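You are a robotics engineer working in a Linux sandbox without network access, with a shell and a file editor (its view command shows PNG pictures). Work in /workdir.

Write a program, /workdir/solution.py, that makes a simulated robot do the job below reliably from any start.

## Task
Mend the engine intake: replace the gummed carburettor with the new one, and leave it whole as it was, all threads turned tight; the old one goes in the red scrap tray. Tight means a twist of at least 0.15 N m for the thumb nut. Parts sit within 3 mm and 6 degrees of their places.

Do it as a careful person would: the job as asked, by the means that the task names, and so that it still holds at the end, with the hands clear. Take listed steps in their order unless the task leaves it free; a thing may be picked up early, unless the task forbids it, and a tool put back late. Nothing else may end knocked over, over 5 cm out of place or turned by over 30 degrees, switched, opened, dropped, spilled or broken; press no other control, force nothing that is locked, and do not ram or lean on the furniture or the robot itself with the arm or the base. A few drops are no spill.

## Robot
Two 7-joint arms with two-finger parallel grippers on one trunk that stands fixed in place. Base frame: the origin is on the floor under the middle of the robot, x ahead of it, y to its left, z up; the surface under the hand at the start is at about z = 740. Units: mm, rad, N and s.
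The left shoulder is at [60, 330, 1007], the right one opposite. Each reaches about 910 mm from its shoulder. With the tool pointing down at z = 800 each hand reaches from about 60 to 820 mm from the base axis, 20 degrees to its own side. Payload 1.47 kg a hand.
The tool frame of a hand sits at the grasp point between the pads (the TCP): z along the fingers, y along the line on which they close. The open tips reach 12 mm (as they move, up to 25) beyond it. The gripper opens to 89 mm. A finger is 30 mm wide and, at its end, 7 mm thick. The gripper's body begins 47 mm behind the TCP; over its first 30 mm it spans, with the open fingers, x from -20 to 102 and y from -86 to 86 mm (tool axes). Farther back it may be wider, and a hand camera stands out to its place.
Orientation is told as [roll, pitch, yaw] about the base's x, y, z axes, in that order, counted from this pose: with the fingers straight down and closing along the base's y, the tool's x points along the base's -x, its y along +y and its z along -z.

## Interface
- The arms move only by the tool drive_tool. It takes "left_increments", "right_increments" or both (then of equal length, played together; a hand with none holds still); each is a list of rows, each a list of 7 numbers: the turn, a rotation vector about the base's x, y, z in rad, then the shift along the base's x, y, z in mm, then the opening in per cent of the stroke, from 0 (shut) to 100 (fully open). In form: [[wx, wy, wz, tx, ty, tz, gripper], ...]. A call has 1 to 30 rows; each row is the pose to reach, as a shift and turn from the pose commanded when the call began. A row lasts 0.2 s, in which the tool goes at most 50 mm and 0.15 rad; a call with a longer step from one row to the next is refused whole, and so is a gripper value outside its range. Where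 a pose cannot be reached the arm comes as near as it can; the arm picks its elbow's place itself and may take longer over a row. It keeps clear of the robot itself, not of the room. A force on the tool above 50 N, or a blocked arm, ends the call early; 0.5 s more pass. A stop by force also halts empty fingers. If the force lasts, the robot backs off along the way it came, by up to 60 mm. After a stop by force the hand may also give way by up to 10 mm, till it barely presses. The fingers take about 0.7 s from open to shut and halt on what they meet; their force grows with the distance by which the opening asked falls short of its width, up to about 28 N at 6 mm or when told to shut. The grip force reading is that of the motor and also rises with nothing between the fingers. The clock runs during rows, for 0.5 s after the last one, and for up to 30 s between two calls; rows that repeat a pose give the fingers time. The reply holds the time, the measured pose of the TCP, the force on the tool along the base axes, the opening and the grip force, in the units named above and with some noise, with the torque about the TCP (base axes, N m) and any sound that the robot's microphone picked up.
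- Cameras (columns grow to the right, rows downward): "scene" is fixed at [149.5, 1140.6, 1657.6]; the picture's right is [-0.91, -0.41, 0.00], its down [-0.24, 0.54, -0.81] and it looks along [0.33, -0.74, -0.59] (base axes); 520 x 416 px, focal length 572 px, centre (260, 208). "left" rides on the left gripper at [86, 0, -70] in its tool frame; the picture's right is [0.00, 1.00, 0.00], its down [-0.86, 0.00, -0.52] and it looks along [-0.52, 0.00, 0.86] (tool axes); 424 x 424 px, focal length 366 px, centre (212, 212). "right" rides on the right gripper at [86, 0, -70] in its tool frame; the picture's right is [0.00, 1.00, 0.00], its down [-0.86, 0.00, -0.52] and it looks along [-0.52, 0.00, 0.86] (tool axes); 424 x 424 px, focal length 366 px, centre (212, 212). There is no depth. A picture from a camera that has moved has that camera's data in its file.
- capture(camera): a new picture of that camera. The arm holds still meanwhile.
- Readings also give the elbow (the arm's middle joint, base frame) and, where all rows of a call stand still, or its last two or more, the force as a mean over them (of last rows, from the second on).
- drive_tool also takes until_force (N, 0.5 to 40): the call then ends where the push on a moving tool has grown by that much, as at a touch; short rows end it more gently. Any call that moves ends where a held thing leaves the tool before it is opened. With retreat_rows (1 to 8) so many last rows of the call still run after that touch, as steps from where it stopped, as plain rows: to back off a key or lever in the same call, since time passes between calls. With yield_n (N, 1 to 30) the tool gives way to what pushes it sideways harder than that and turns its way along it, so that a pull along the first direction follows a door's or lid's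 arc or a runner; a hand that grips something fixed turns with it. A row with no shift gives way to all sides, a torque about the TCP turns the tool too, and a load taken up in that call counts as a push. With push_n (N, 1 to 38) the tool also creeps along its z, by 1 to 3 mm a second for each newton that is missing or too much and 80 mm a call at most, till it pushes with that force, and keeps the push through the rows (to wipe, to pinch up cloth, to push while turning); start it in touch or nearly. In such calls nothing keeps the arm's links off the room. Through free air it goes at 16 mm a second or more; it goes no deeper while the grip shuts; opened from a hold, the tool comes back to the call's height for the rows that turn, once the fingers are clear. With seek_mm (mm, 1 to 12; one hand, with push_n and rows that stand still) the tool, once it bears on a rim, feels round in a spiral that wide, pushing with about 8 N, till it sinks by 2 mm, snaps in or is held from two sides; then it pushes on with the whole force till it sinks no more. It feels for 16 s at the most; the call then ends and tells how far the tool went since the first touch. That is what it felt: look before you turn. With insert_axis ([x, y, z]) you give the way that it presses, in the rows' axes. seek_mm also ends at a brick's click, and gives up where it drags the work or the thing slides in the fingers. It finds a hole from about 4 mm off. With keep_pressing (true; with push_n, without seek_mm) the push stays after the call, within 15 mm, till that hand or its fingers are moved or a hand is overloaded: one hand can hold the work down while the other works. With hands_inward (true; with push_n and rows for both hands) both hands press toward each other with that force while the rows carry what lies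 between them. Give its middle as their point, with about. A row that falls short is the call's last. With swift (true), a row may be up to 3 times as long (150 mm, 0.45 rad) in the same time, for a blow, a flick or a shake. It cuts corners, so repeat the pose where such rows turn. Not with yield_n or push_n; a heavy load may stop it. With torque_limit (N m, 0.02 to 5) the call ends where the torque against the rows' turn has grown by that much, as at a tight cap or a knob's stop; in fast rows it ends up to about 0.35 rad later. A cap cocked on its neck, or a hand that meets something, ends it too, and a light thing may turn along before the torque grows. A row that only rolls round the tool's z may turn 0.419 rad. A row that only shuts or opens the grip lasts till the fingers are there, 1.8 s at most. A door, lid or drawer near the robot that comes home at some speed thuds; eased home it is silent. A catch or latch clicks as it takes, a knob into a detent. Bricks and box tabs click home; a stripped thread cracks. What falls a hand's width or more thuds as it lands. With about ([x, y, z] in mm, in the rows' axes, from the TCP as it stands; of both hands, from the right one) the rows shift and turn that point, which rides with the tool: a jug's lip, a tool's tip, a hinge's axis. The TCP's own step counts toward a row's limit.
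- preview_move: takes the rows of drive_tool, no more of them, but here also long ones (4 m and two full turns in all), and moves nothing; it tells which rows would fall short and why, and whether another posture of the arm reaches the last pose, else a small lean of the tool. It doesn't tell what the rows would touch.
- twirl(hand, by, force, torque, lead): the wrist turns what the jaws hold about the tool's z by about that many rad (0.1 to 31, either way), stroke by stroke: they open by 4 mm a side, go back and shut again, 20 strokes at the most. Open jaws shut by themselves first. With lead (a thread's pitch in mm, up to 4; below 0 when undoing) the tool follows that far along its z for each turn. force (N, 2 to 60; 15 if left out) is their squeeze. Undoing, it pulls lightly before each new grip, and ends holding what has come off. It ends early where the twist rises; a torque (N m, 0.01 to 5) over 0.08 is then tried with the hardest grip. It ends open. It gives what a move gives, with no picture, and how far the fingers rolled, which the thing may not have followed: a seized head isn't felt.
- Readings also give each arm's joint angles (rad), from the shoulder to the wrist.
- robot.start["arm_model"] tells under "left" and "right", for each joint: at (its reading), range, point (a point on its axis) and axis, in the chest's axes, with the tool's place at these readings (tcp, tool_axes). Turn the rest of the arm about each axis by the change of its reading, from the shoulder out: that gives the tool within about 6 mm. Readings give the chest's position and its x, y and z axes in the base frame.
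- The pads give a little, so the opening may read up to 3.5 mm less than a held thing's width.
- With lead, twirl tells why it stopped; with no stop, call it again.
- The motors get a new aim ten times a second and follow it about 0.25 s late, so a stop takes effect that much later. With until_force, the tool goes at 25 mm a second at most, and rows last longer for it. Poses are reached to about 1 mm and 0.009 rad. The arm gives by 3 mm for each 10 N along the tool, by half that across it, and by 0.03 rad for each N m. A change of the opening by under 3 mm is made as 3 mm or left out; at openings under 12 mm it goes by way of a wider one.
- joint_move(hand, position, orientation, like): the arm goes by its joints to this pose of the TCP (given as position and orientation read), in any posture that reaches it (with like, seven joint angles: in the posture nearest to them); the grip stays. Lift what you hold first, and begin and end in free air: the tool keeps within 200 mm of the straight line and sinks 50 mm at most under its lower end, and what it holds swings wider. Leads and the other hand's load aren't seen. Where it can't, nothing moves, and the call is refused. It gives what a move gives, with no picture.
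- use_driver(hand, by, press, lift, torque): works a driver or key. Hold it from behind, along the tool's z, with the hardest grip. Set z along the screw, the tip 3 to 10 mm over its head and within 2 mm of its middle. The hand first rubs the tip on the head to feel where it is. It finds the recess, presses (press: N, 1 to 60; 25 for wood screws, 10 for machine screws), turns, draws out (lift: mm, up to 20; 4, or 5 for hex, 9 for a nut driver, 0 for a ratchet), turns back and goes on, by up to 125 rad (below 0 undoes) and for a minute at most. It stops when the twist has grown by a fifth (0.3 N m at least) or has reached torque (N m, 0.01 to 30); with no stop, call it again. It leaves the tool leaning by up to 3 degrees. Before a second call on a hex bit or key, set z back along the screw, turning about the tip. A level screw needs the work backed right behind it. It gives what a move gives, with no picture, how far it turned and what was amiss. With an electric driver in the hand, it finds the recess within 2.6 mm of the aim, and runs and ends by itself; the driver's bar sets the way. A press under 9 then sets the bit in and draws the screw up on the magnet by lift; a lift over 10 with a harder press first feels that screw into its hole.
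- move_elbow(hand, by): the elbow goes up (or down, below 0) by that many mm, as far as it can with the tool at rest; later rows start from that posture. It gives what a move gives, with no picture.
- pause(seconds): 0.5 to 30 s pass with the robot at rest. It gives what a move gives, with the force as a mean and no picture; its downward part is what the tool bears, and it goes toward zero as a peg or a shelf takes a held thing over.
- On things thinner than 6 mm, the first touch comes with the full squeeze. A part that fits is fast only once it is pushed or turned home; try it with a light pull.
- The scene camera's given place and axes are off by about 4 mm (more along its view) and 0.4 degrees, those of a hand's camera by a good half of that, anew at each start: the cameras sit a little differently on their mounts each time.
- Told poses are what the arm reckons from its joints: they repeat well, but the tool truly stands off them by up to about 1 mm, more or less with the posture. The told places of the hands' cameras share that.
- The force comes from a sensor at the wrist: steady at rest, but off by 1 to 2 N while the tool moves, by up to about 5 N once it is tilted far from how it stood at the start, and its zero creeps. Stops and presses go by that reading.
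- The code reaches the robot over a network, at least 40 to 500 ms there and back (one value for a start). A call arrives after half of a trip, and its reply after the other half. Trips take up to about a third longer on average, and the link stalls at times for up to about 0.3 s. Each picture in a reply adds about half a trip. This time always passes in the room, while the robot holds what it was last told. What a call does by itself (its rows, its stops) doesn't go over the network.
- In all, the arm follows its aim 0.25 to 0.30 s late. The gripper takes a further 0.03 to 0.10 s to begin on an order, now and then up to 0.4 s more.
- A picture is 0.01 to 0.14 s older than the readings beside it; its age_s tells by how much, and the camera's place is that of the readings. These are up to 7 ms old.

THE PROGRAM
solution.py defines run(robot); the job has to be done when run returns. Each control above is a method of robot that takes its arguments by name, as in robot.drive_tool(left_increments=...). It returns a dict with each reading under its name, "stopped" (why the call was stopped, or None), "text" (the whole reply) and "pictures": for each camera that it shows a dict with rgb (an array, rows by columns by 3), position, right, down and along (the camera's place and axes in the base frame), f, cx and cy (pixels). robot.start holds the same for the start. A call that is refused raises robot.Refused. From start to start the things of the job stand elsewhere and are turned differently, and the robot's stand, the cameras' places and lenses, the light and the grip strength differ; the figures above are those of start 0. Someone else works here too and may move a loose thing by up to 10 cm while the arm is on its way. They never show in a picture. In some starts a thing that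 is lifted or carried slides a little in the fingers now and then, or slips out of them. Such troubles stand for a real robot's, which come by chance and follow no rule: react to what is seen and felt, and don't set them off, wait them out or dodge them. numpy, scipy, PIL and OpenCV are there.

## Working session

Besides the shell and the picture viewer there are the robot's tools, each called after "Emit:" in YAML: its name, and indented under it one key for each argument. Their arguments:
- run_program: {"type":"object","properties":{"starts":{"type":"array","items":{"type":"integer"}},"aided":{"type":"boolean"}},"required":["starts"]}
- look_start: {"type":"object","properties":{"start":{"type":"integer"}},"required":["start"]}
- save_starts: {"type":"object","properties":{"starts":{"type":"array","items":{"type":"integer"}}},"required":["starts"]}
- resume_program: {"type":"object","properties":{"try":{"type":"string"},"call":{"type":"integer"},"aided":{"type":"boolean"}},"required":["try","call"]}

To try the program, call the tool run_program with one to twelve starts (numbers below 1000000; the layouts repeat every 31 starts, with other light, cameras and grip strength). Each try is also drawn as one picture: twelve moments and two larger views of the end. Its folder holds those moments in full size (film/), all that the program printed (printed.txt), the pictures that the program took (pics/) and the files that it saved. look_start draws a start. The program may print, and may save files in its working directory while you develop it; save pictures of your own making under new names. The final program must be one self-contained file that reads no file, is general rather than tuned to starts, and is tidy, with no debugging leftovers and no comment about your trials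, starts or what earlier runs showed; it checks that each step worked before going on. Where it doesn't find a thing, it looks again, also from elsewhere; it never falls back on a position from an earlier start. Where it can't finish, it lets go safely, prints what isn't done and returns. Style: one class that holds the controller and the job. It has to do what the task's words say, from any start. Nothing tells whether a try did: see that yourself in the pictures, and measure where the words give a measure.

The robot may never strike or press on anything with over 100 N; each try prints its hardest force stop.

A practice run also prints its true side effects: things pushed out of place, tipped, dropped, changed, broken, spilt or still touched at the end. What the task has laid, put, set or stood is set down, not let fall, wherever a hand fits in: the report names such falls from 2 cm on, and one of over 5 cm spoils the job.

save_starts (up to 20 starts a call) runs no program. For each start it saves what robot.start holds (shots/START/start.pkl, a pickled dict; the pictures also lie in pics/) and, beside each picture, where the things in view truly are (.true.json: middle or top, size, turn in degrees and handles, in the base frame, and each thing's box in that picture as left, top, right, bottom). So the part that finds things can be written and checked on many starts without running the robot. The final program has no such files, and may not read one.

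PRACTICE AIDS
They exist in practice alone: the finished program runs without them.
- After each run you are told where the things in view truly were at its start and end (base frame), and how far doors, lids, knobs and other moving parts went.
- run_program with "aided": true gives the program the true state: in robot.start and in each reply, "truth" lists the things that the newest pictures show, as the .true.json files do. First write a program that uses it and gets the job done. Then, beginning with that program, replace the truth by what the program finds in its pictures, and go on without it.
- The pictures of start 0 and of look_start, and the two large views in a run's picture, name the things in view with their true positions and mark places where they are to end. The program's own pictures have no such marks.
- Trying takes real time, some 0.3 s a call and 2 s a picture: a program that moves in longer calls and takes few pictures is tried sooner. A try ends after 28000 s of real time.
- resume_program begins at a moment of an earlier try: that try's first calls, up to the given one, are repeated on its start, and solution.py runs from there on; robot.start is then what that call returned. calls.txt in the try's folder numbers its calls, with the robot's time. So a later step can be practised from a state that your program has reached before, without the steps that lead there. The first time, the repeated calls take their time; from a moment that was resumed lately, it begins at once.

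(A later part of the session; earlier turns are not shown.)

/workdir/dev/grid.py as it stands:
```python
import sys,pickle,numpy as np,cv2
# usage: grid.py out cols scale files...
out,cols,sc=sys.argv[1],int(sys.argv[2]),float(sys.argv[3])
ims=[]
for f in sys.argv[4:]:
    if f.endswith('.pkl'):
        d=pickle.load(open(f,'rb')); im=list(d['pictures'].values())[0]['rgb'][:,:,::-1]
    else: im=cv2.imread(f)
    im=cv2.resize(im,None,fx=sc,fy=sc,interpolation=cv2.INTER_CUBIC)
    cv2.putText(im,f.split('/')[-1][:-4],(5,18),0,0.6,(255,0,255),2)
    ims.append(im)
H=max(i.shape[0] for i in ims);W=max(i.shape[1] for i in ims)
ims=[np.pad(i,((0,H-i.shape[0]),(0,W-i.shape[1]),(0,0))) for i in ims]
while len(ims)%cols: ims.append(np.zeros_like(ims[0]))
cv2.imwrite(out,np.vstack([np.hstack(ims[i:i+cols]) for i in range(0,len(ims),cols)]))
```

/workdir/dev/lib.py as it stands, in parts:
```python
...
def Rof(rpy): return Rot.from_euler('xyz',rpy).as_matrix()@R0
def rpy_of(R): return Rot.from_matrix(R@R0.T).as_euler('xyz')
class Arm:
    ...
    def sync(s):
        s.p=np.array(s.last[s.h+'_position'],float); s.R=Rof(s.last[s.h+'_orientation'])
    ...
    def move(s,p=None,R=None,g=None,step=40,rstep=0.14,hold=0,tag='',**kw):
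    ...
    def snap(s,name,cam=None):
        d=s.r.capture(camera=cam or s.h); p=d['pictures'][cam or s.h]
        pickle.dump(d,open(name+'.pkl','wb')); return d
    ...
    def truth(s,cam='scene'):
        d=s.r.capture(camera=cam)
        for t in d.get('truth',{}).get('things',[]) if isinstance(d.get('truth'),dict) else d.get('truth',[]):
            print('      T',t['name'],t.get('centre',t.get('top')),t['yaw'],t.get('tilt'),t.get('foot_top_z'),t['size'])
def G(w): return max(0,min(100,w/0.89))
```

```bash
cd /workdir; cut -c1-420 runs/005_start0/printed.txt | sed 's/pics \[\] //; s/"left joints allow a turn about the tool.s z of/turn/' | sed -n 2,75p
```

```text
 t=3.0 [350.2, -299.0, 1100.2] [-0.002, 0.0, -0.002] F [0.0, 0.1, 0.0] T [-0.01, 0.0, 0.0] w 88.9 0.0 stop None q [0.271, -0.627, -0.11, 2.211, -0.066, 1.555, -2.957]
     >> ["right joints allow a turn about the tool's z of: [6.283, -1.571]"]
 t=6.1 [449.6, 300.8, 899.5] [0.002, 0.0, 1.572] F [-0.7, 0.2, 0.0] T [-0.04, -0.04, -0.01] w 0.0 22.7 stop None q [0.784, -0.223, -0.691, 2.429, -0.182, 0.895, -1.353]
     >> [turn: [2.269, -4.538]"]
 t=7.5 [450.0, 300.1, 780.0] [0.004, 0.0, 1.571] F [0.2, 0.0, -0.1] T [-0.01, 0.04, 0.01] w 0.0 22.3 stop None q [0.787, 0.15, -0.688, 2.531, 0.199, 0.506, -1.641]
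     >> [turn: [1.396, -5.411]"]
touch shut t=9.2 [451.0, 299.9, 764.3] [0.002, 0.0, 1.571] F [-0.3, 0.2, 0.9] T [0.06, 0.0, 0.01] w 0.0 22.3 stop stopped in row 1 (left hand): the force on the tool changed by as much as was asked; the commanded pose now lies on the row's line, as far along as the tool got q [0.798, 0.218, -0.681, 2.525, 0.309, 0.468, -1.719]
     >> [turn: [1.396, -5.411]", "stopped in row 1 (left hand): the force on the tool changed by as much as was asked; the commanded pose now lies on the row's line, as far along as the tool got"]
 t=10.1 [449.0, 300.4, 779.3] [0.0, 0.0, 1.571] F [0.4, 0.2, 0.2] T [-0.03, 0.06, 0.0] w 86.6 0.1 stop None q [0.829, 0.154, -0.728, 2.538, 0.215, 0.499, -1.653]
     >> [turn: [1.396, -5.411]"]
touch open t=12.2 [449.5, 299.4, 751.9] [0.0, 0.0, 1.569] F [0.4, 0.1, 0.6] T [0.02, 0.08, 0.0] w 88.9 0.3 stop stopped in row 1 (left hand): the force on the tool changed by as much as was asked; the commanded pose now lies on the row's line, as far along as the tool got q [0.761, 0.255, -0.632, 2.529, 0.365, 0.431, -1.761]
     >> [turn: [1.396, -5.411]", "stopped in row 1 (left hand): the force on the tool changed by as much as was asked; the commanded pose now lies on the row's line, as far along as the tool got"]
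 t=13.6 [449.2, 301.1, 779.4] [0.0, 0.0, 1.571] F [0.1, 0.0, -0.1] T [0.0, 0.02, -0.01] w 58.9 0.1 stop None q [0.813, 0.152, -0.716, 2.536, 0.209, 0.499, -1.651]
     >> [turn: [1.396, -5.411]"]
touch 59 t=15.3 [449.2, 301.3, 761.2] [0.0, 0.0, 1.571] F [0.3, 0.4, 0.8] T [0.05, 0.07, -0.03] w 58.9 0.0 stop stopped in row 1 (left hand): the force on the tool changed by as much as was asked; the commanded pose now lies on the row's line, as far along as the tool got q [0.771, 0.22, -0.656, 2.532, 0.309, 0.452, -1.724]
     >> [turn: [1.396, -5.411]", "stopped in row 1 (left hand): the force on the tool changed by as much as was asked; the commanded pose now lies on the row's line, as far along as the tool got"]
 t=17.2 [450.3, 299.9, 999.5] [0.002, -0.002, 1.571] F [0.0, 0.1, -0.3] T [-0.03, 0.01, 0.01] w 44.8 0.1 stop None q [0.778, -0.353, -0.62, 2.231, -0.218, 1.211, -1.304]
     >> [turn: [2.443, -4.538]"]
 t=19.8 [620.4, 156.3, 979.5] [0.0, 0.0, 1.571] F [0.3, 0.0, 0.0] T [0.0, 0.04, 0.01] w 44.8 0.1 stop None q [0.782, 0.461, -0.623, 1.482, 0.272, 1.288, -1.438]
     >> [turn: [1.745, -4.887]"]
 t=21.7 [620.9, 156.2, 937.8] [0.0, 0.0, 1.571] F [0.0, 0.1, -0.2] T [-0.02, -0.01, 0.01] w 44.8 0.0 stop None q [0.777, 0.485, -0.6, 1.566, 0.288, 1.182, -1.45]
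     >> [turn: [1.745, -4.887]"]
shut t=23.1 [620.0, 156.4, 937.6] [0.004, -0.001, 1.571] F [-2.9, 0.4, 0.7] T [0.01, 0.1, 0.0] w 24.7 27.8 stop None q [0.777, 0.483, -0.6, 1.566, 0.288, 1.185, -1.45]
     >> [turn: [1.745, -4.887]"]
twirl t=82.9 [619.7, 156.9, 940.0] [0.005, 0.004, -2.15] F [0.1, -0.1, -0.3] T [0.01, 0.01, 0.0] w 38.0 0.1 stop None q [0.691, 0.447, -0.483, 1.581, 0.218, 1.162, 1.154]
     >> ['fingers rolled: -12.008', 'strokes: 6']
      T heat insulator [620.0, 130.0, 809.0] -90.0 0 [802.0, 816.0] [72.0, 36.0, 14.0]
      T new carburettor [550.0, 299.0, 765.0] -73.0 0 [740.0, 790.0] [72.0, 68.0, 50.0]
      T filter base [620.0, 130.0, 874.0] -90.0 0 [866.0, 883.0] [113.0, 59.0, 17.0]
      T air cleaner cover [620.0, 130.0, 891.0] -90.0 0 [871.0, 910.0] [113.0, 59.0, 38.0]
      T thumb nut [620.0, 157.0, 921.0] -122.0 0 [912.0, 930.0] [25.0, 25.0, 18.0]
      T thumb nut [620.0, 103.0, 919.0] -90.0 0 [910.0, 928.0] [25.0, 25.0, 18.0]
      T gummed carburettor [611.0, 130.0, 841.0] -90.0 0 [816.0, 866.0] [72.0, 68.0, 50.0]
      T red scrap tray [651.0, 446.0, 744.0] -87.0 None None [138.0, 108.0]
      T scrap tray [651.0, 446.0, 757.0] -87.0 0 [740.0, 775.0] [150.0, 120.0, 35.0]
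twirl t=146.2 [619.9, 157.3, 942.2] [0.007, 0.004, -2.735] F [0.0, -0.5, -0.4] T [0.06, 0.01, 0.0] w 38.0 0.1 stop None q [0.396, 0.407, -0.12, 1.581, 0.056, 1.15, 0.67]
     >> ['fingers rolled: -12.008', 'strokes: 6']
      T heat insulator [620.0, 130.0, 809.0] -90.0 0 [802.0, 816.0] [72.0, 36.0, 14.0]
      T new carburettor [550.0, 299.0, 765.0] -73.0 0 [740.0, 790.0] [72.0, 68.0, 50.0]
      T filter base [620.0, 130.0, 874.0] -90.0 0 [866.0, 883.0] [113.0, 59.0, 17.0]
      T air cleaner cover [620.0, 130.0, 891.0] -90.0 0 [871.0, 910.0] [113.0, 59.0, 38.0]
      T thumb nut [620.0, 157.0, 923.0] -155.0 0 [914.0, 932.0] [25.0, 25.0, 18.0]
      T thumb nut [620.0, 103.0, 919.0] -90.0 0 [910.0, 928.0] [25.0, 25.0, 18.0]
      T gummed carburettor [611.0, 130.0, 841.0] -90.0 0 [816.0, 866.0] [72.0, 68.0, 50.0]
      T red scrap tray [651.0, 446.0, 744.0] -87.0 None None [138.0, 108.0]
      T scrap tray [651.0, 446.0, 757.0] -87.0 0 [740.0, 775.0] [150.0, 120.0, 35.0]
twirl t=210.8 [619.9, 157.2, 943.7] [0.002, 0.009, 2.976] F [0.0, -0.2, -0.3] T [0.02, -0.01, 0.0] w 38.0 0.1 stop None q [0.25, 0.403, 0.061, 1.581, -0.024, 1.15, 0.15]
     >> ['fingers rolled: -12.008', 'strokes: 6']
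      T heat insulator [620.0, 130.0, 809.0] -90.0 0 [802.0, 816.0] [72.0, 36.0, 14.0]
      T new carburettor [550.0, 299.0, 765.0] -73.0 0 [740.0, 790.0] [72.0, 68.0, 50.0]
      T filter base [620.0, 130.0, 874.0] -90.0 0 [866.0, 883.0] [113.0, 59.0, 17.0]
      T air cleaner cover [620.0, 130.0, 891.0] -90.0 0 [871.0, 910.0] [113.0, 59.0, 38.0]
      T thumb nut [620.0, 157.0, 925.0] 173.0 0 [916.0, 934.0] [25.0, 25.0, 18.0]
      T thumb nut [620.0, 103.0, 919.0] -90.0 0 [910.0, 928.0] [25.0, 25.0, 18.0]
      T gummed carburettor [611.0, 130.0, 841.0] -90.0 0 [816.0, 866.0] [72.0, 68.0, 50.0]
      T red scrap tray [651.0, 446.0, 744.0] -87.0 None None [138.0, 108.0]
      T scrap tray [651.0, 446.0, 757.0] -87.0 0 [740.0, 775.0] [150.0, 120.0, 35.0]
twirl t=219.5 [619.1, 157.3, 949.4] [0.002, -0.009, -0.517] F [0.0, -0.4, -0.5] T [0.06, 0.0, 0.0] w 24.7 27.6 stop it has come off its thread and is still held q [0.571, 0.415, -0.333, 1.571, 0.143, 1.171, 2.834]
     >> ['fingers rolled: -2.793', 'strokes: 2', 'stopped: it has come off its thread and is still held']
      T heat insulator [620.0, 130.0, 809.0] -90.0 0 [802.0, 816.0] [72.0, 36.0, 14.0]
      T new carburettor [550.0, 299.0, 765.0] -73.0 0 [740.0, 790.0] [72.0, 68.0, 50.0]
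      T filter base [620.0, 130.0, 874.0] -90.0 0 [866.0, 883.0] [113.0, 59.0, 17.0]
      T air cleaner cover [620.0, 130.0, 891.0] -90.0 0 [871.0, 910.0] [113.0, 59.0, 38.0]
      T thumb nut [620.0, 157.0, 930.0] -27.0 1 [921.0, 939.0] [25.0, 25.0, 18.0]
      T thumb nut [620.0, 103.0, 919.0] -90.0 0 [910.0, 928.0] [25.0, 25.0, 18.0]
      T gummed carburettor [611.0, 130.0, 841.0] -90.0 0 [816.0, 866.0] [72.0, 68.0, 50.0]
      T red scrap tray [651.0, 446.0, 744.0] -87.0 None None [138.0, 108.0]
      T scrap tray [651.0, 446.0, 757.0] -87.0 0 [740.0, 775.0] [150.0, 120.0, 35.0]
 t=221.4 [618.8, 156.6, 978.1] [0.002, -0.009, -0.517] F [0.0, -0.3, -0.4] T [0.05, -0.01, 0.01] w 24.7 27.7 stop None q [0.571, 0.398, -0.335, 1.511, 0.136, 1.246, 2.841]
     >> [turn: [6.109, -0.175]"]
 t=224.5 [551.6, 135.0, 975.0] [0.002, -0.009, 0.321] F [-0.1, -0.1, -0.2] T [0.03, -0.03, 0.01] w 24.7 27.9 stop None q [1.3, 1.545, -2.108, 1.672, 1.478, 2.093, 3.058]
     >> ['left hand out of reach, approached as far as the arm can: row 7 (row 7: joint 7 at its end (1 is at the shoulder); short by 12.0 mm and 0.14 rad)', turn: [6.109, 0.0]"]
 t=226.7 [557.5, 135.1, 824.4] [-0.021, -0.078, 0.309] F [-3.7, 0.3, 5.0] T [0.1, -0.24, -0.09] w 24.7 27.6 stop stopped in row 5 (left hand): the force on the tool passed its limit at 66 N (the readings are from after the stop); the commanded pose is now the measured one q [1.506, 1.66, -1.772, 1.929, 1.614, 1.714, 3.042]
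     >> [turn: [6.109, 0.0]", 'stops so far: 1, the hardest at 66 N', 'stopped in row 5 (left hand): the force on the tool passed its limit at 66 N (the readings are from after the stop); the commanded pose is now the measured one']
```

```bash
cd /workdir; ls -la --time-style=full-iso runs/005_start0 solution.py | head -30; D=runs/005_start0; python3 dev/grid.py view/a.png 3 1.5 $D/n0_?.pkl
```

```text
-rw-r--r-- 1 agent agent 4013 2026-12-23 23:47:43.697476681 +0000 solution.py

runs/005_start0:
total 6596
drwxr-xr-x 4 agent agent    4096 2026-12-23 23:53:53.390949302 +0000 .
drwxr-xr-x 5 agent agent    4096 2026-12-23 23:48:14.682964513 +0000 ..
-rw-r--r-- 1 agent agent     953 1970-01-01 00:00:00.000000000 +0000 calls.txt
drwxr-xr-x 2 agent agent    4096 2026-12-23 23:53:53.382949302 +0000 film
-rw-r--r-- 1 agent agent 1261434 1970-01-01 00:00:00.000000000 +0000 film.png
-rw-r--r-- 1 agent agent  541069 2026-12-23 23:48:31.052659484 +0000 n0_0.pkl
-rw-r--r-- 1 agent agent  541069 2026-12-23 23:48:32.752981455 +0000 n0_1.pkl
-rw-r--r-- 1 agent agent  541069 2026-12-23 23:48:35.839980700 +0000 n0_2.pkl
-rw-r--r-- 1 agent agent  541069 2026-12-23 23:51:47.920666769 +0000 n0_3.pkl
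-rw-r--r-- 1 agent agent  541069 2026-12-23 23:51:51.543208057 +0000 n0_4.pkl
-rw-r--r-- 1 agent agent  541069 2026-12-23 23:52:48.527604080 +0000 n1_0.pkl
-rw-r--r-- 1 agent agent  541069 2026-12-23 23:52:51.243132348 +0000 n1_1.pkl
-rw-r--r-- 1 agent agent  541069 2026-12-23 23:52:53.872575153 +0000 n1_2.pkl
-rw-r--r-- 1 agent agent  541069 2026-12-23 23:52:59.129248013 +0000 n1_3.pkl
-rw-r--r-- 1 agent agent  541069 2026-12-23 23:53:01.307464906 +0000 n1_4.pkl
drwxr-xr-x 2 agent agent    4096 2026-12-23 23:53:33.669846076 +0000 pics
-rw-r--r-- 1 agent agent   16748 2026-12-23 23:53:33.674950187 +0000 printed.txt
-rw-r--r-- 1 agent agent    4013 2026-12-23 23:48:14.690369310 +0000 solution.py
```

View /workdir/view/a.png

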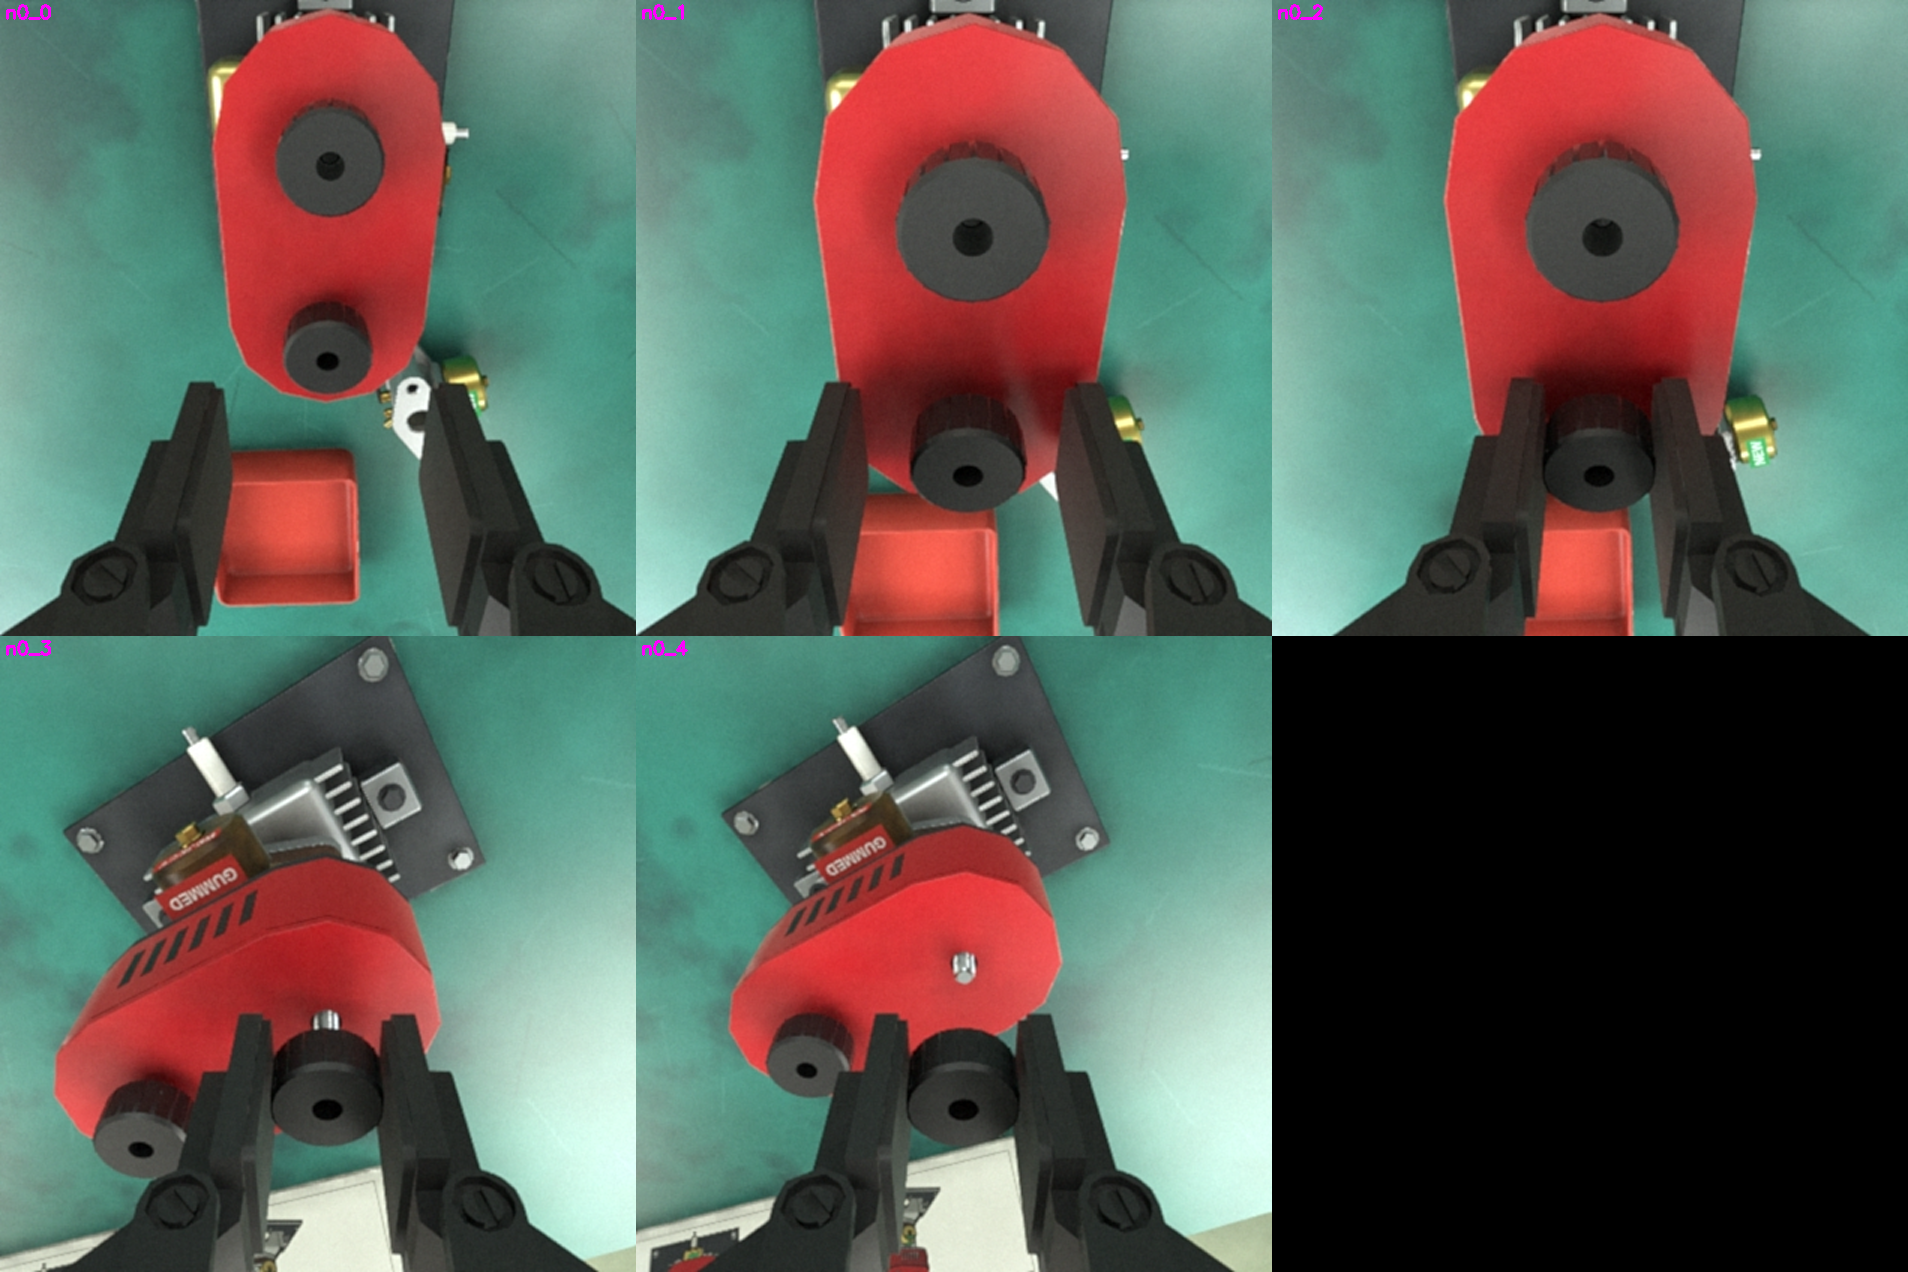

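```bash
cd /workdir; cat >> dev/lib.py <<'E'
def Rz(a): return Rof([0,0,a])
class Kin:
    def __init__(s,start,hand):
        m=start['arm_model'][hand]; s.at=np.array(m['at']); s.rng=np.array(m['range'])
        C=np.array(start['chest axes']).T; o=np.array(start['chest position'])
        s.pt=np.array(m['point'])@C.T+o; s.ax=np.array(m['axis'])@C.T; s.ax/=np.linalg.norm(s.ax,axis=1)[:,None]
        s.tcp=C@np.array(m['tcp'])+o; s.R=Rot.from_matrix(C@np.array(m['tool_axes']).T).as_matrix()
    def fk(s,q):
        R=np.eye(3);t=np.zeros(3);P=[];A=[]
        for i in range(7):
            p=R@s.pt[i]+t;a=R@s.ax[i];P.append(p);A.append(a)
            Q=cv2.Rodrigues(a*(q[i]-s.at[i]))[0];R=Q@R;t=Q@(t-p)+p
        return R@s.tcp+t,R@s.R,np.array(P),np.array(A)
class Arm2(Arm):
    def __init__(s,robot,hand):
        super().__init__(robot,hand); s.sg=1 if hand=='left' else -1
    def q(s): return np.array(s.last[s.h+'_joint angles'])
    def pos(s): return np.array(s.last[s.h+'_position'])
    def show(s,tag=''):
        d=s.last;h=s.h
        print(tag,'t=%.1f'%d['time_s'],d[h+'_position'],d[h+'_orientation'],'F',d[h+'_force'],'T',d[h+'_wrist_torque'],'w',d[h+'_grip_width'],d[h+'_grasp_force'],'q',d[h+'_joint angles'])
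        extra=[l for l in d['text'].split('\n') if not l.startswith(('left_','right_','time_s','chest','left joints','right joints','stops so far'))]
        if extra: print('     >>',extra)
    def yaw(s):
        y=rpy_of(s.R)[2]; c=s.sg*(s.q()[6]+2.8)
        return c+(y-c+np.pi)%(2*np.pi)-np.pi
    def rows(s,rows,tag='',**kw):
        rows=np.array(rows,float)
        s.last=s.r.drive_tool(**{s.h+'_increments':rows.tolist()},**kw)
        s.p=s.p+rows[-1,3:6]; s.R=Rot.from_rotvec(rows[-1,:3]).as_matrix()@s.R; s.g=rows[-1,6]
        if s.last['stopped']: s.sync()
        s.show(tag); return s.last
    def go(s,p,yaw,g=None,tag=''):
        if g is not None: s.g=g
        p=np.array(p,float); dy=yaw-s.yaw()
        w0=Rot.from_matrix(Rz(s.yaw())@s.R.T).as_rotvec()
        if abs(dy)>0.5 and np.linalg.norm(p-s.p)/45<abs(dy)/0.14:
            if np.linalg.norm(w0)>1e-3: s.move(R=Rz(s.yaw()))
            n=int(np.ceil(abs(dy)/0.41)); s.rows([[0,0,dy*k/n,0,0,0,s.g] for k in range(1,n+1)],tag='roll')
        return s.move(p,Rz(yaw),tag=tag,step=45)
    def settle(s,p,n=3,tol=0.2):
        for i in range(n):
            e=np.array(p)-s.pos()
            if np.abs(e).max()<tol: break
            s.move(s.p+e,tag='settle')
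    def unscrew(s):
        for k in range(10):
            d=-s.sg*2.85-s.q()[6]; d*=s.sg
            n=int(np.ceil(abs(d)/0.41))
            s.rows([[0,0,0,0,0,0,G(33)]]+[[0,0,d*i/n,0,0,0,G(33)] for i in range(1,n+1)]+[[0,0,d,0,0,0,0]],tag='back')
            d=5.7;n=14
            r=s.rows([[0,0,d*i/n,0,0,d*i/n/6.283,0] for i in range(1,n+1)]+[[0,0,d,0,0,d/6.283+1.5,0]]*3,tag='turn')
            if r[s.h+'_force'][2]>-2: return True
            s.rows([[0,0,0,0,0,-1.5,0]],tag='relax')
E
cat > dev/x3.py <<'E'
def run(robot):
    L=Arm2(robot,'left'); Rr=Arm2(robot,'right')
    Rr.move([350,-300,1100])
    for i,y in enumerate([157,103]):
        L.go([620,y,990],np.pi/2,g=G(45))
        L.move([620,y,938]); L.settle([620,y,938])
        L.unscrew()
        L.truth('left')
        L.move(L.p+[0,0,30]); L.snap('n%d_4'%i)
        L.go([430,100+60*i,970],np.pi)
        L.move([430,100+60*i,772])
        L.move([430,100+60*i,760],until_force=3)
        L.move(g=G(45))
        L.move(L.p+[0,0,220])
    L.go([620,130,1000],np.pi/2,g=100); L.snap('top')
    L.truth()
E
cat dev/lib.py dev/x3.py > solution.py
```

```text
(no output)
```

Emit:
run_program:
  starts: [0]
  aided: true

```text
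start 0: the program ran to its end; ended at 71 s after 47 calls; force stops 1, the hardest at 50 N; side effects: none; picture: runs/006_start0/film.png
truly, at the start (base frame, mm): heat insulator middle [620.0, 130.0, 809.0], turned -90.0 degrees; new carburettor middle [550.0, 299.0, 765.0], turned -73.0 degrees; filter base middle [620.0, 130.0, 874.0], turned -90.0 degrees; air cleaner cover middle [620.0, 130.0, 891.0], turned -90.0 degrees; thumb nut middle [620.0, 157.0, 919.0], turned -90.0 degrees; thumb nut middle [620.0, 103.0, 919.0], turned -90.0 degrees; gummed carburettor middle [611.0, 130.0, 841.0], turned -90.0 degrees; red scrap tray top [651.0, 446.0, 744.0], turned -87.0 degrees
truly, at the end (base frame, mm): heat insulator middle [620.0, 130.0, 809.0], turned -90.0 degrees; new carburettor middle [550.0, 299.0, 765.0], turned -73.0 degrees; filter base middle [620.0, 130.0, 874.0], turned -90.0 degrees; air cleaner cover middle [620.0, 130.0, 891.0], turned -90.0 degrees; thumb nut middle [620.0, 157.0, 920.0], turned 21.0 degrees; thumb nut middle [620.0, 103.0, 920.0], turned -131.0 degrees; gummed carburettor middle [611.0, 130.0, 841.0], turned -90.0 degrees; red scrap tray top [651.0, 446.0, 744.0], turned -87.0 degrees; scrap tray middle [651.0, 446.0, 757.0], turned -87.0 degrees
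0.7] [0.002, 0.004, -0.468] F [-0.1, 0.0, -0.2] T [0.01, -0.01, -0.01] w 0.0 21.8 q [1.185, 0.911, -1.358, 1.347, 0.88, 1.545, 2.595]
roll t=58.3 [619.8, 101.9, 970.7] [-0.003, -0.001, 3.138] F [-0.2, -0.2, 0.0] T [0.02, -0.03, 0.01] w 0.0 21.3 q [1.038, 0.66, -0.951, 1.377, 0.531, 1.375, 0.082]
 t=60.2 [429.4, 159.0, 969.8] [0.004, 0.002, 3.138] F [-0.2, -0.2, -0.2] T [0.03, -0.03, -0.01] w 0.0 21.6 q [1.553, -0.419, -1.004, 2.241, -0.382, 1.159, 0.747]
 t=62.0 [430.7, 160.3, 772.2] [-0.002, -0.006, 3.14] F [0.3, -0.2, 0.0] T [0.03, 0.04, -0.01] w 0.0 21.5 q [1.47, 0.349, -0.991, 2.449, 0.559, 0.574, 0.019]
 t=63.3 [429.6, 160.1, 764.2] [0.002, -0.001, 3.138] F [0.1, -0.1, 0.3] T [0.0, -0.01, 0.0] w 0.0 21.3 q [1.436, 0.367, -0.949, 2.45, 0.595, 0.552, -0.007]
     >> ["stopped in row 1 (left hand): the force on the tool changed by as much as was asked; the commanded pose now lies on the row's line, as far along as the tool got"]
 t=64.5 [429.3, 159.9, 763.9] [0.003, 0.0, -3.138] F [-0.1, -0.3, -0.1] T [0.04, -0.01, 0.0] w 44.5 0.0 q [1.436, 0.367, -0.948, 2.452, 0.599, 0.55, -0.002]
 t=66.5 [429.3, 159.2, 984.6] [0.0, 0.002, -3.14] F [0.1, -0.3, -0.4] T [0.02, 0.03, -0.01] w 44.5 0.1 q [1.464, -0.386, -0.918, 2.213, -0.33, 1.189, 0.712]
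 t=67.8 [429.9, 159.7, 984.7] [0.0, 0.0, -3.138] F [0.2, 0.0, -0.5] T [0.0, 0.03, -0.01] w 88.9 0.1 q [1.464, -0.384, -0.922, 2.211, -0.328, 1.189, 0.71]
roll t=69.2 [429.5, 159.5, 984.5] [0.0, 0.002, 1.571] F [-0.5, 0.0, -0.2] T [0.01, -0.06, 0.01] w 88.9 0.0 q [1.799, -0.651, -1.127, 2.185, -0.599, 1.319, -0.639]
 t=71.0 [620.5, 129.9, 999.9] [0.004, 0.002, 1.578] F [0.2, -0.3, -0.5] T [0.05, 0.02, 0.0] w 88.9 0.1 q [2.707, -0.75, -1.916, 1.346, -0.695, 1.51, -0.833]
      T heat insulator [620.0, 130.0, 809.0] -90.0 0 [802.0, 816.0] [72.0, 36.0, 14.0]
      T new carburettor [550.0, 299.0, 765.0] -73.0 0 [740.0, 790.0] [72.0, 68.0, 50.0]
      T filter base [620.0, 130.0, 874.0] -90.0 0 [866.0, 883.0] [113.0, 59.0, 17.0]
      T air cleaner cover [620.0, 130.0, 891.0] -90.0 0 [871.0, 910.0] [113.0, 59.0, 38.0]
      T thumb nut [620.0, 157.0, 920.0] 21.0 0 [911.0, 929.0] [25.0, 25.0, 18.0]
      T thumb nut [620.0, 103.0, 920.0] -131.0 0 [911.0, 929.0] [25.0, 25.0, 18.0]
      T gummed carburettor [611.0, 130.0, 841.0] -90.0 0 [816.0, 866.0] [72.0, 68.0, 50.0]
      T red scrap tray [651.0, 446.0, 744.0] -87.0 None None [138.0, 108.0]
      T scrap tray [651.0, 446.0, 757.0] -87.0 0 [740.0, 775.0] [150.0, 120.0, 35.0]
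```

```bash
cd /workdir; D=$(ls -d runs/* | tail -1); echo $D; cut -c1-300 $D/printed.txt | head -60; tail -3 $D/calls.txt
```

```text
runs/006_start0
 t=2.4 [349.7, -300.3, 1100.1] [0.0, 0.0, -0.002] F [0.0, 0.1, 0.1] T [-0.01, -0.01, 0.0] w 88.9 0.0 q [0.271, -0.63, -0.112, 2.213, -0.066, 1.555, -2.96]
 t=3.8 [320.3, 225.5, 1160.6] [0.002, 0.0, 0.0] F [0.1, -0.1, 0.0] T [0.01, 0.02, 0.01] w 44.8 0.1 q [1.175, -0.71, -0.442, 2.002, -0.291, 1.792, -2.377]
roll t=5.3 [320.3, 225.7, 1160.6] [-0.001, 0.001, 1.574] F [-0.2, -0.2, 0.2] T [0.05, -0.03, 0.0] w 44.8 0.0 q [0.717, -0.621, -0.201, 2.018, -0.117, 1.733, -1.035]
 t=7.6 [620.5, 157.3, 989.8] [0.002, 0.002, 1.571] F [0.2, -0.4, 0.2] T [0.05, 0.04, 0.01] w 44.8 0.0 q [0.588, 0.414, -0.372, 1.459, 0.155, 1.299, -1.368]
 t=8.8 [620.1, 157.3, 937.4] [0.0, 0.004, 1.569] F [0.1, 0.1, -0.3] T [-0.02, 0.01, 0.02] w 44.8 0.1 q [0.585, 0.435, -0.354, 1.578, 0.164, 1.155, -1.375]
settle t=9.7 [619.9, 157.1, 939.0] [-0.002, 0.004, 1.569] F [-0.1, 0.3, -0.1] T [-0.04, 0.0, 0.02] w 44.8 0.0 q [0.586, 0.433, -0.354, 1.578, 0.162, 1.157, -1.375]
settle t=10.5 [620.0, 157.2, 937.6] [0.0, 0.004, 1.569] F [-0.1, 0.1, -0.1] T [-0.02, 0.0, 0.02] w 44.8 0.0 q [0.585, 0.435, -0.354, 1.58, 0.162, 1.155, -1.375]
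settle t=11.3 [620.0, 157.2, 937.7] [0.0, 0.004, 1.569] F [0.0, 0.0, 0.0] T [0.0, 0.01, 0.02] w 44.8 0.2 q [0.585, 0.435, -0.354, 1.578, 0.162, 1.155, -1.375]
back t=13.9 [619.5, 157.1, 938.0] [0.002, 0.002, 0.092] F [-2.0, 1.8, 0.7] T [0.01, 0.06, -0.01] w 24.7 27.5 q [0.41, 0.417, -0.134, 1.578, 0.058, 1.154, -2.786]
turn t=18.0 [620.4, 157.0, 939.0] [-0.003, -0.002, -0.49] F [1.0, 0.9, -2.5] T [0.01, 0.01, 0.02] w 23.9 28.0 q [1.103, 0.696, -1.108, 1.543, 0.642, 1.302, 2.564]
relax t=18.8 [620.4, 157.0, 939.0] [-0.003, -0.002, -0.49] F [-0.2, 0.5, -0.1] T [0.03, 0.04, 0.02] w 23.9 28.1 q [1.101, 0.696, -1.108, 1.543, 0.642, 1.302, 2.564]
back t=23.4 [620.4, 157.4, 939.1] [0.002, -0.002, 0.377] F [-1.0, 1.6, 0.3] T [0.02, 0.03, -0.02] w 24.7 28.2 q [0.469, 0.421, -0.208, 1.574, 0.091, 1.155, -2.522]
turn t=27.5 [620.1, 157.0, 939.9] [-0.004, 0.0, -0.197] F [-0.6, 2.5, -1.6] T [-0.01, 0.01, 0.0] w 24.7 27.9 q [1.115, 0.716, -1.138, 1.539, 0.667, 1.318, 2.843]
      T heat insulator [620.0, 130.0, 809.0] -90.0 0 [802.0, 816.0] [72.0, 36.0, 14.0]
      T new carburettor [550.0, 299.0, 765.0] -73.0 0 [740.0, 790.0] [72.0, 68.0, 50.0]
      T filter base [620.0, 130.0, 874.0] -90.0 0 [866.0, 883.0] [113.0, 59.0, 17.0]
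      T air cleaner cover [620.0, 130.0, 891.0] -90.0 0 [871.0, 910.0] [113.0, 59.0, 38.0]
      T thumb nut [620.0, 157.0, 921.0] -166.0 0 [912.0, 930.0] [25.0, 25.0, 18.0]
      T thumb nut [620.0, 103.0, 919.0] -90.0 0 [910.0, 928.0] [25.0, 25.0, 18.0]
      T gummed carburettor [611.0, 130.0, 841.0] -90.0 0 [816.0, 866.0] [72.0, 68.0, 50.0]
      T red scrap tray [651.0, 446.0, 744.0] -87.0 None None [138.0, 108.0]
      T scrap tray [651.0, 446.0, 757.0] -87.0 0 [740.0, 775.0] [150.0, 120.0, 35.0]
 t=28.7 [618.1, 157.6, 948.6] [0.0, 0.012, -0.194] F [2.0, 1.9, -0.5] T [0.18, -0.04, 0.01] w 23.9 27.4 q [1.11, 0.707, -1.138, 1.517, 0.648, 1.349, 2.861]
     >> ['stopped in row 1 (left hand): the force on the tool passed its limit at 50 N (the readings are from after the stop); the commanded pose is now the measured one']
 t=29.7 [617.9, 157.7, 948.6] [-0.002, 0.005, -0.192] F [2.4, 1.5, 0.8] T [0.12, -0.03, 0.0] w 23.9 27.7 q [1.117, 0.702, -1.141, 1.529, 0.649, 1.339, 2.859]
roll t=31.9 [621.5, 157.1, 948.1] [-0.003, 0.016, 3.136] F [11.0, -0.1, -1.8] T [-0.1, -0.22, 0.0] w 23.9 27.4 q [0.806, 0.471, -0.635, 1.567, 0.288, 1.185, 0.115]
 t=33.3 [523.5, 128.9, 957.8] [-0.005, 0.0, 3.138] F [0.2, 0.0, -0.4] T [0.0, 0.03, 0.0] w 0.0 20.6 q [1.016, 0.157, -0.641, 1.913, 0.099, 1.107, 0.333]
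     >> ['stopped in row 3 (left hand): the held thing left the tool; the commanded pose is now the measured one']
 t=35.1 [430.1, 100.9, 771.7] [-0.005, 0.0, 3.138] F [0.1, 0.0, -0.1] T [-0.01, 0.02, 0.01] w 0.0 20.5 q [1.049, 0.283, -0.475, 2.368, 0.244, 0.536, 0.375]
 t=36.5 [430.5, 100.8, 764.3] [-0.004, 0.0, 3.138] F [0.1, 0.0, 0.0] T [0.01, 0.03, 0.0] w 0.0 20.4 q [1.035, 0.305, -0.459, 2.368, 0.265, 0.517, 0.36]
     >> ["stopped in row 1 (left hand): the force on the tool changed by as much as was asked; the commanded pose now lies on the row's line, as far along as the tool got"]
 t=37.7 [429.9, 99.8, 763.7] [-0.004, 0.0, 3.14] F [0.1, 0.1, -0.1] T [-0.01, 0.02, 0.01] w 45.2 0.0 q [1.037, 0.305, -0.457, 2.367, 0.265, 0.517, 0.363]
 t=39.5 [429.8, 100.3, 984.3] [-0.004, 0.002, 3.14] F [-0.3, -0.2, -0.2] T [0.02, -0.04, 0.0] w 45.2 0.0 q [1.066, -0.141, -0.483, 2.128, -0.077, 1.141, 0.616]
 t=40.4 [430.0, 100.2, 984.2] [-0.005, 0.0, 3.14] F [0.0, 0.0, 0.0] T [0.0, 0.0, 0.0] w 45.2 0.1 q [1.066, -0.138, -0.485, 2.124, -0.075, 1.143, 0.616]
roll t=42.0 [429.9, 100.1, 983.8] [-0.003, -0.002, 1.569] F [0.0, 0.0, -0.2] T [-0.01, 0.01, 0.01] w 45.2 0.0 q [1.223, -0.155, -0.63, 2.128, -0.105, 1.14, -0.93]
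 t=43.7 [620.2, 101.7, 989.4] [0.0, -0.004, 1.571] F [0.1, 0.4, -0.5] T [-0.05, 0.0, -0.01] w 45.2 0.0 q [0.876, 0.552, -0.691, 1.347, 0.346, 1.365, -1.382]
 t=44.7 [619.8, 102.3, 937.6] [-0.002, -0.002, 1.571] F [0.2, 0.1, 0.1] T [-0.02, 0.03, 0.0] w 45.2 0.1 q [0.881, 0.569, -0.663, 1.468, 0.358, 1.225, -1.396]
settle t=45.5 [619.6, 102.5, 937.6] [-0.002, -0.002, 1.571] F [0.1, -0.2, 0.1] T [0.04, 0.02, 0.0] w 45.2 0.0 q [0.881, 0.569, -0.663, 1.471, 0.358, 1.225, -1.396]
settle t=46.3 [620.3, 103.9, 938.9] [-0.002, -0.002, 1.571] F [0.2, -0.2, 0.0] T [0.02, 0.03, 0.0] w 45.2 0.1 q [0.88, 0.567, -0.663, 1.468, 0.356, 1.227, -1.398]
settle t=47.1 [619.7, 102.1, 937.8] [-0.002, -0.002, 1.571] F [0.1, -0.2, 0.2] T [0.03, 0.01, 0.0] w 45.2 0.0 q [0.881, 0.569, -0.661, 1.47, 0.356, 1.225, -1.396]
back t=49.8 [620.2, 103.2, 937.5] [0.002, -0.004, 0.113] F [-0.1, 1.2, 1.0] T [0.03, 0.02, -0.02] w 24.7 28.0 q [0.71, 0.513, -0.424, 1.478, 0.216, 1.194, -2.773]
turn t=53.8 [619.5, 103.3, 938.5] [0.004, 0.005, -0.462] F [-0.8, 2.9, -1.7] T [0.04, 0.02, -0.01] w 23.9 28.2 q [1.208, 0.949, -1.349, 1.414, 0.915, 1.487, 2.574]
      T heat insulator [620.0, 130.0, 809.0] -90.0 0 [802.0, 816.0] [72.0, 36.0, 14.0]
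      T new carburettor [550.0, 299.0, 765.0] -73.0 0 [740.0, 790.0] [72.0, 68.0, 50.0]
      T filter base [620.0, 130.0, 874.0] -90.0 0 [866.0, 883.0] [113.0, 59.0, 17.0]
      T air cleaner cover [620.0, 130.0, 891.0] -90.0 0 [871.0, 910.0] [113.0, 59.0, 38.0]
      T thumb nut [620.0, 157.0, 920.0] 21.0 0 [911.0, 929.0] [25.0, 25.0, 18.0]
      T thumb nut [620.0, 103.0, 920.0] -131.0 0 [911.0, 929.0] [25.0, 25.0, 18.0]
      T gummed carburettor [611.0, 130.0, 841.0] -90.0 0 [816.0, 866.0] [72.0, 68.0, 50.0]
      T red scrap tray [651.0, 446.0, 744.0] -87.0 None None [138.0, 108.0]
      T scrap tray [651.0, 446.0, 757.0] -87.0 0 [740.0, 775.0] [150.0, 120.0, 35.0]
      T leaflet [946.0, -158.0, 873.0] -99.0 0 [740.0, 1005.0] [420.0, 193.0, 265.0]
 t=55.3 [620.1, 102.6, 970.8] [0.003, 0.002, -0.468] F [-0.2, 0.0, -0.1] T [0.01, -0.02, -0.01] w 0.0 21.5 q [1.187, 0.913, -1.36, 1.349, 0.881, 1.543, 2.595]
     >> ['stopped in row 1 (left hand): the held thing left the tool; the commanded pose is now the measured one']
 t=56.3 [620.1, 102.6, 970.7] [0.002, 0.004, -0.468] F [-0.1, 0.0, -0.2] T [0.01, -0.01, -0.01] w 0.0 21.8 q [1.185, 0.911, -1.358, 1.347, 0.88, 1.545, 2.595]
roll t=58.3 [619.8, 101.9, 970.7] [-0.003, -0.001, 3.138] F [-0.2, -0.2, 0.0] T [0.02, -0.03, 0.01] w 0.0 21.3 q [1.038, 0.66, -0.951, 1.377, 0.531, 1.375, 0.082]
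 t=60.2 [429.4, 159.0, 969.8] [0.004, 0.002, 3.138] F [-0.2, -0.2, -0.2] T [0.03, -0.03, -0.01] w 0.0 21.6 q [1.553, -0.419, -1.004, 2.241, -0.382, 1.159, 0.747]
 t=62.0 [430.7, 160.3, 772.2] [-0.002, -0.006, 3.14] F [0.3, -0.2, 0.0] T [0.03, 0.04, -0.01] w 0.0 21.5 q [1.47, 0.349, -0.991, 2.449, 0.559, 0.574, 0.019]
 t=63.3 [429.6, 160.1, 764.2] [0.002, -0.001, 3.138] F [0.1, -0.1, 0.3] T [0.0, -0.01, 0.0] w 0.0 21.3 q [1.436, 0.367, -0.949, 2.45, 0.595, 0.552, -0.007]
     >> ["stopped in row 1 (left hand): the force on the tool changed by as much as was asked; the commanded pose now lies on the row's line, as far along as the tool got"]
45 71.0 s drive_tool
46 71.1 s capture
47 71.2 s capture
```

```bash
cd /workdir; python3 - <<'E'
s=open('dev/lib.py').read()
s=s.replace("d/6.283+1.5,0]]*3","d/6.283+3.5,0]]*2").replace("[0,0,0,0,0,-1.5,0]],tag='relax'","[0,0,0,0,0,-3.5,0]],tag='relax'")
open('dev/lib.py','w').write(s)
E
cat dev/lib.py dev/x3.py > solution.py
```

```text
(no output)
```

Emit:
run_program:
  starts: [0]
  aided: true

```text
start 0: the program ran to its end; ended at 173 s after 78 calls; force stops 0; side effects: none; picture: runs/007_start0/film.png
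truly, at the start (base frame, mm): heat insulator middle [620.0, 130.0, 809.0], turned -90.0 degrees; new carburettor middle [550.0, 299.0, 765.0], turned -73.0 degrees; filter base middle [620.0, 130.0, 874.0], turned -90.0 degrees; air cleaner cover middle [620.0, 130.0, 891.0], turned -90.0 degrees; thumb nut middle [620.0, 157.0, 919.0], turned -90.0 degrees; thumb nut middle [620.0, 103.0, 919.0], turned -90.0 degrees; gummed carburettor middle [611.0, 130.0, 841.0], turned -90.0 degrees; red scrap tray top [651.0, 446.0, 744.0], turned -87.0 degrees
truly, at the end (base frame, mm): heat insulator middle [620.0, 130.0, 809.0], turned -90.0 degrees; new carburettor middle [550.0, 299.0, 765.0], turned -73.0 degrees; filter base middle [620.0, 130.0, 874.0], turned -90.0 degrees; air cleaner cover middle [620.0, 130.0, 891.0], turned -90.0 degrees; thumb nut middle [430.0, 100.0, 749.0], turned -140.0 degrees; thumb nut middle [431.0, 160.0, 749.0], turned -141.0 degrees; gummed carburettor middle [611.0, 130.0, 841.0], turned -90.0 degrees; red scrap tray top [651.0, 446.0, 744.0], turned -87.0 degrees; scrap tray middle [651.0, 446.0, 757.0], turned -87.0 degrees
.0, -0.169] F [-0.1, -0.7, -0.8] T [0.09, -0.02, 0.0] w 24.7 27.9 q [1.19, 0.953, -1.426, 1.33, 0.939, 1.595, 2.871]
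roll t=158.9 [620.4, 103.6, 978.7] [-0.003, 0.0, 3.137] F [0.1, -0.4, -0.4] T [0.05, 0.03, 0.0] w 24.7 28.1 q [1.065, 0.686, -1.019, 1.358, 0.576, 1.41, 0.056]
 t=161.3 [430.5, 160.2, 970.3] [-0.005, -0.002, 3.14] F [0.1, -0.1, -0.1] T [0.03, 0.01, 0.0] w 24.7 27.7 q [2.381, 0.456, -2.086, 2.229, 0.422, 1.185, 0.077]
 t=163.8 [430.0, 160.6, 771.8] [-0.004, -0.002, 3.138] F [0.0, -0.4, -0.4] T [0.07, 0.0, 0.0] w 24.7 27.9 q [1.508, 0.37, -1.026, 2.449, 0.593, 0.581, -0.003]
 t=165.0 [430.1, 160.4, 768.4] [-0.004, -0.002, 3.138] F [0.0, -0.4, -0.4] T [0.06, 0.01, 0.01] w 24.7 27.8 q [1.491, 0.377, -1.007, 2.447, 0.606, 0.574, -0.012]
     >> ["stopped in row 1 (left hand): the force on the tool changed by as much as was asked; the commanded pose now lies on the row's line, as far along as the tool got"]
 t=166.0 [430.1, 160.4, 768.4] [-0.004, -0.002, 3.138] F [-0.1, -0.5, -0.4] T [0.08, 0.0, 0.01] w 44.5 0.0 q [1.491, 0.379, -1.007, 2.447, 0.606, 0.574, -0.012]
 t=168.0 [430.1, 159.8, 988.5] [-0.002, 0.0, 3.138] F [-0.2, -0.5, -0.3] T [0.07, -0.02, 0.01] w 44.8 0.0 q [2.423, 0.452, -2.138, 2.194, 0.4, 1.23, 0.091]
 t=169.4 [430.2, 160.2, 988.5] [0.005, 0.002, 3.138] F [0.0, -0.5, -0.4] T [0.08, 0.01, 0.0] w 88.9 0.1 q [2.426, 0.454, -2.145, 2.199, 0.407, 1.227, 0.084]
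roll t=170.8 [430.6, 160.3, 988.5] [0.002, 0.005, 1.562] F [-0.1, -0.4, -0.2] T [0.07, -0.01, 0.0] w 88.9 0.0 q [2.658, 0.335, -2.325, 2.204, 0.267, 1.185, -1.377]
 t=172.6 [620.5, 129.8, 999.1] [0.003, 0.003, 1.567] F [-0.2, -0.2, -0.5] T [0.02, -0.02, 0.01] w 88.9 0.0 q [2.854, -0.579, -2.244, 1.368, -0.443, 1.405, -0.974]
      T heat insulator [620.0, 130.0, 809.0] -90.0 0 [802.0, 816.0] [72.0, 36.0, 14.0]
      T new carburettor [550.0, 299.0, 765.0] -73.0 0 [740.0, 790.0] [72.0, 68.0, 50.0]
      T filter base [620.0, 130.0, 874.0] -90.0 0 [866.0, 883.0] [113.0, 59.0, 17.0]
      T air cleaner cover [620.0, 130.0, 891.0] -90.0 0 [871.0, 910.0] [113.0, 59.0, 38.0]
      T thumb nut [430.0, 100.0, 749.0] -140.0 0 [740.0, 758.0] [25.0, 25.0, 18.0]
      T thumb nut [431.0, 160.0, 749.0] -141.0 0 [740.0, 758.0] [25.0, 25.0, 18.0]
      T gummed carburettor [611.0, 130.0, 841.0] -90.0 0 [816.0, 866.0] [72.0, 68.0, 50.0]
      T red scrap tray [651.0, 446.0, 744.0] -87.0 None None [138.0, 108.0]
      T scrap tray [651.0, 446.0, 757.0] -87.0 0 [740.0, 775.0] [150.0, 120.0, 35.0]
```

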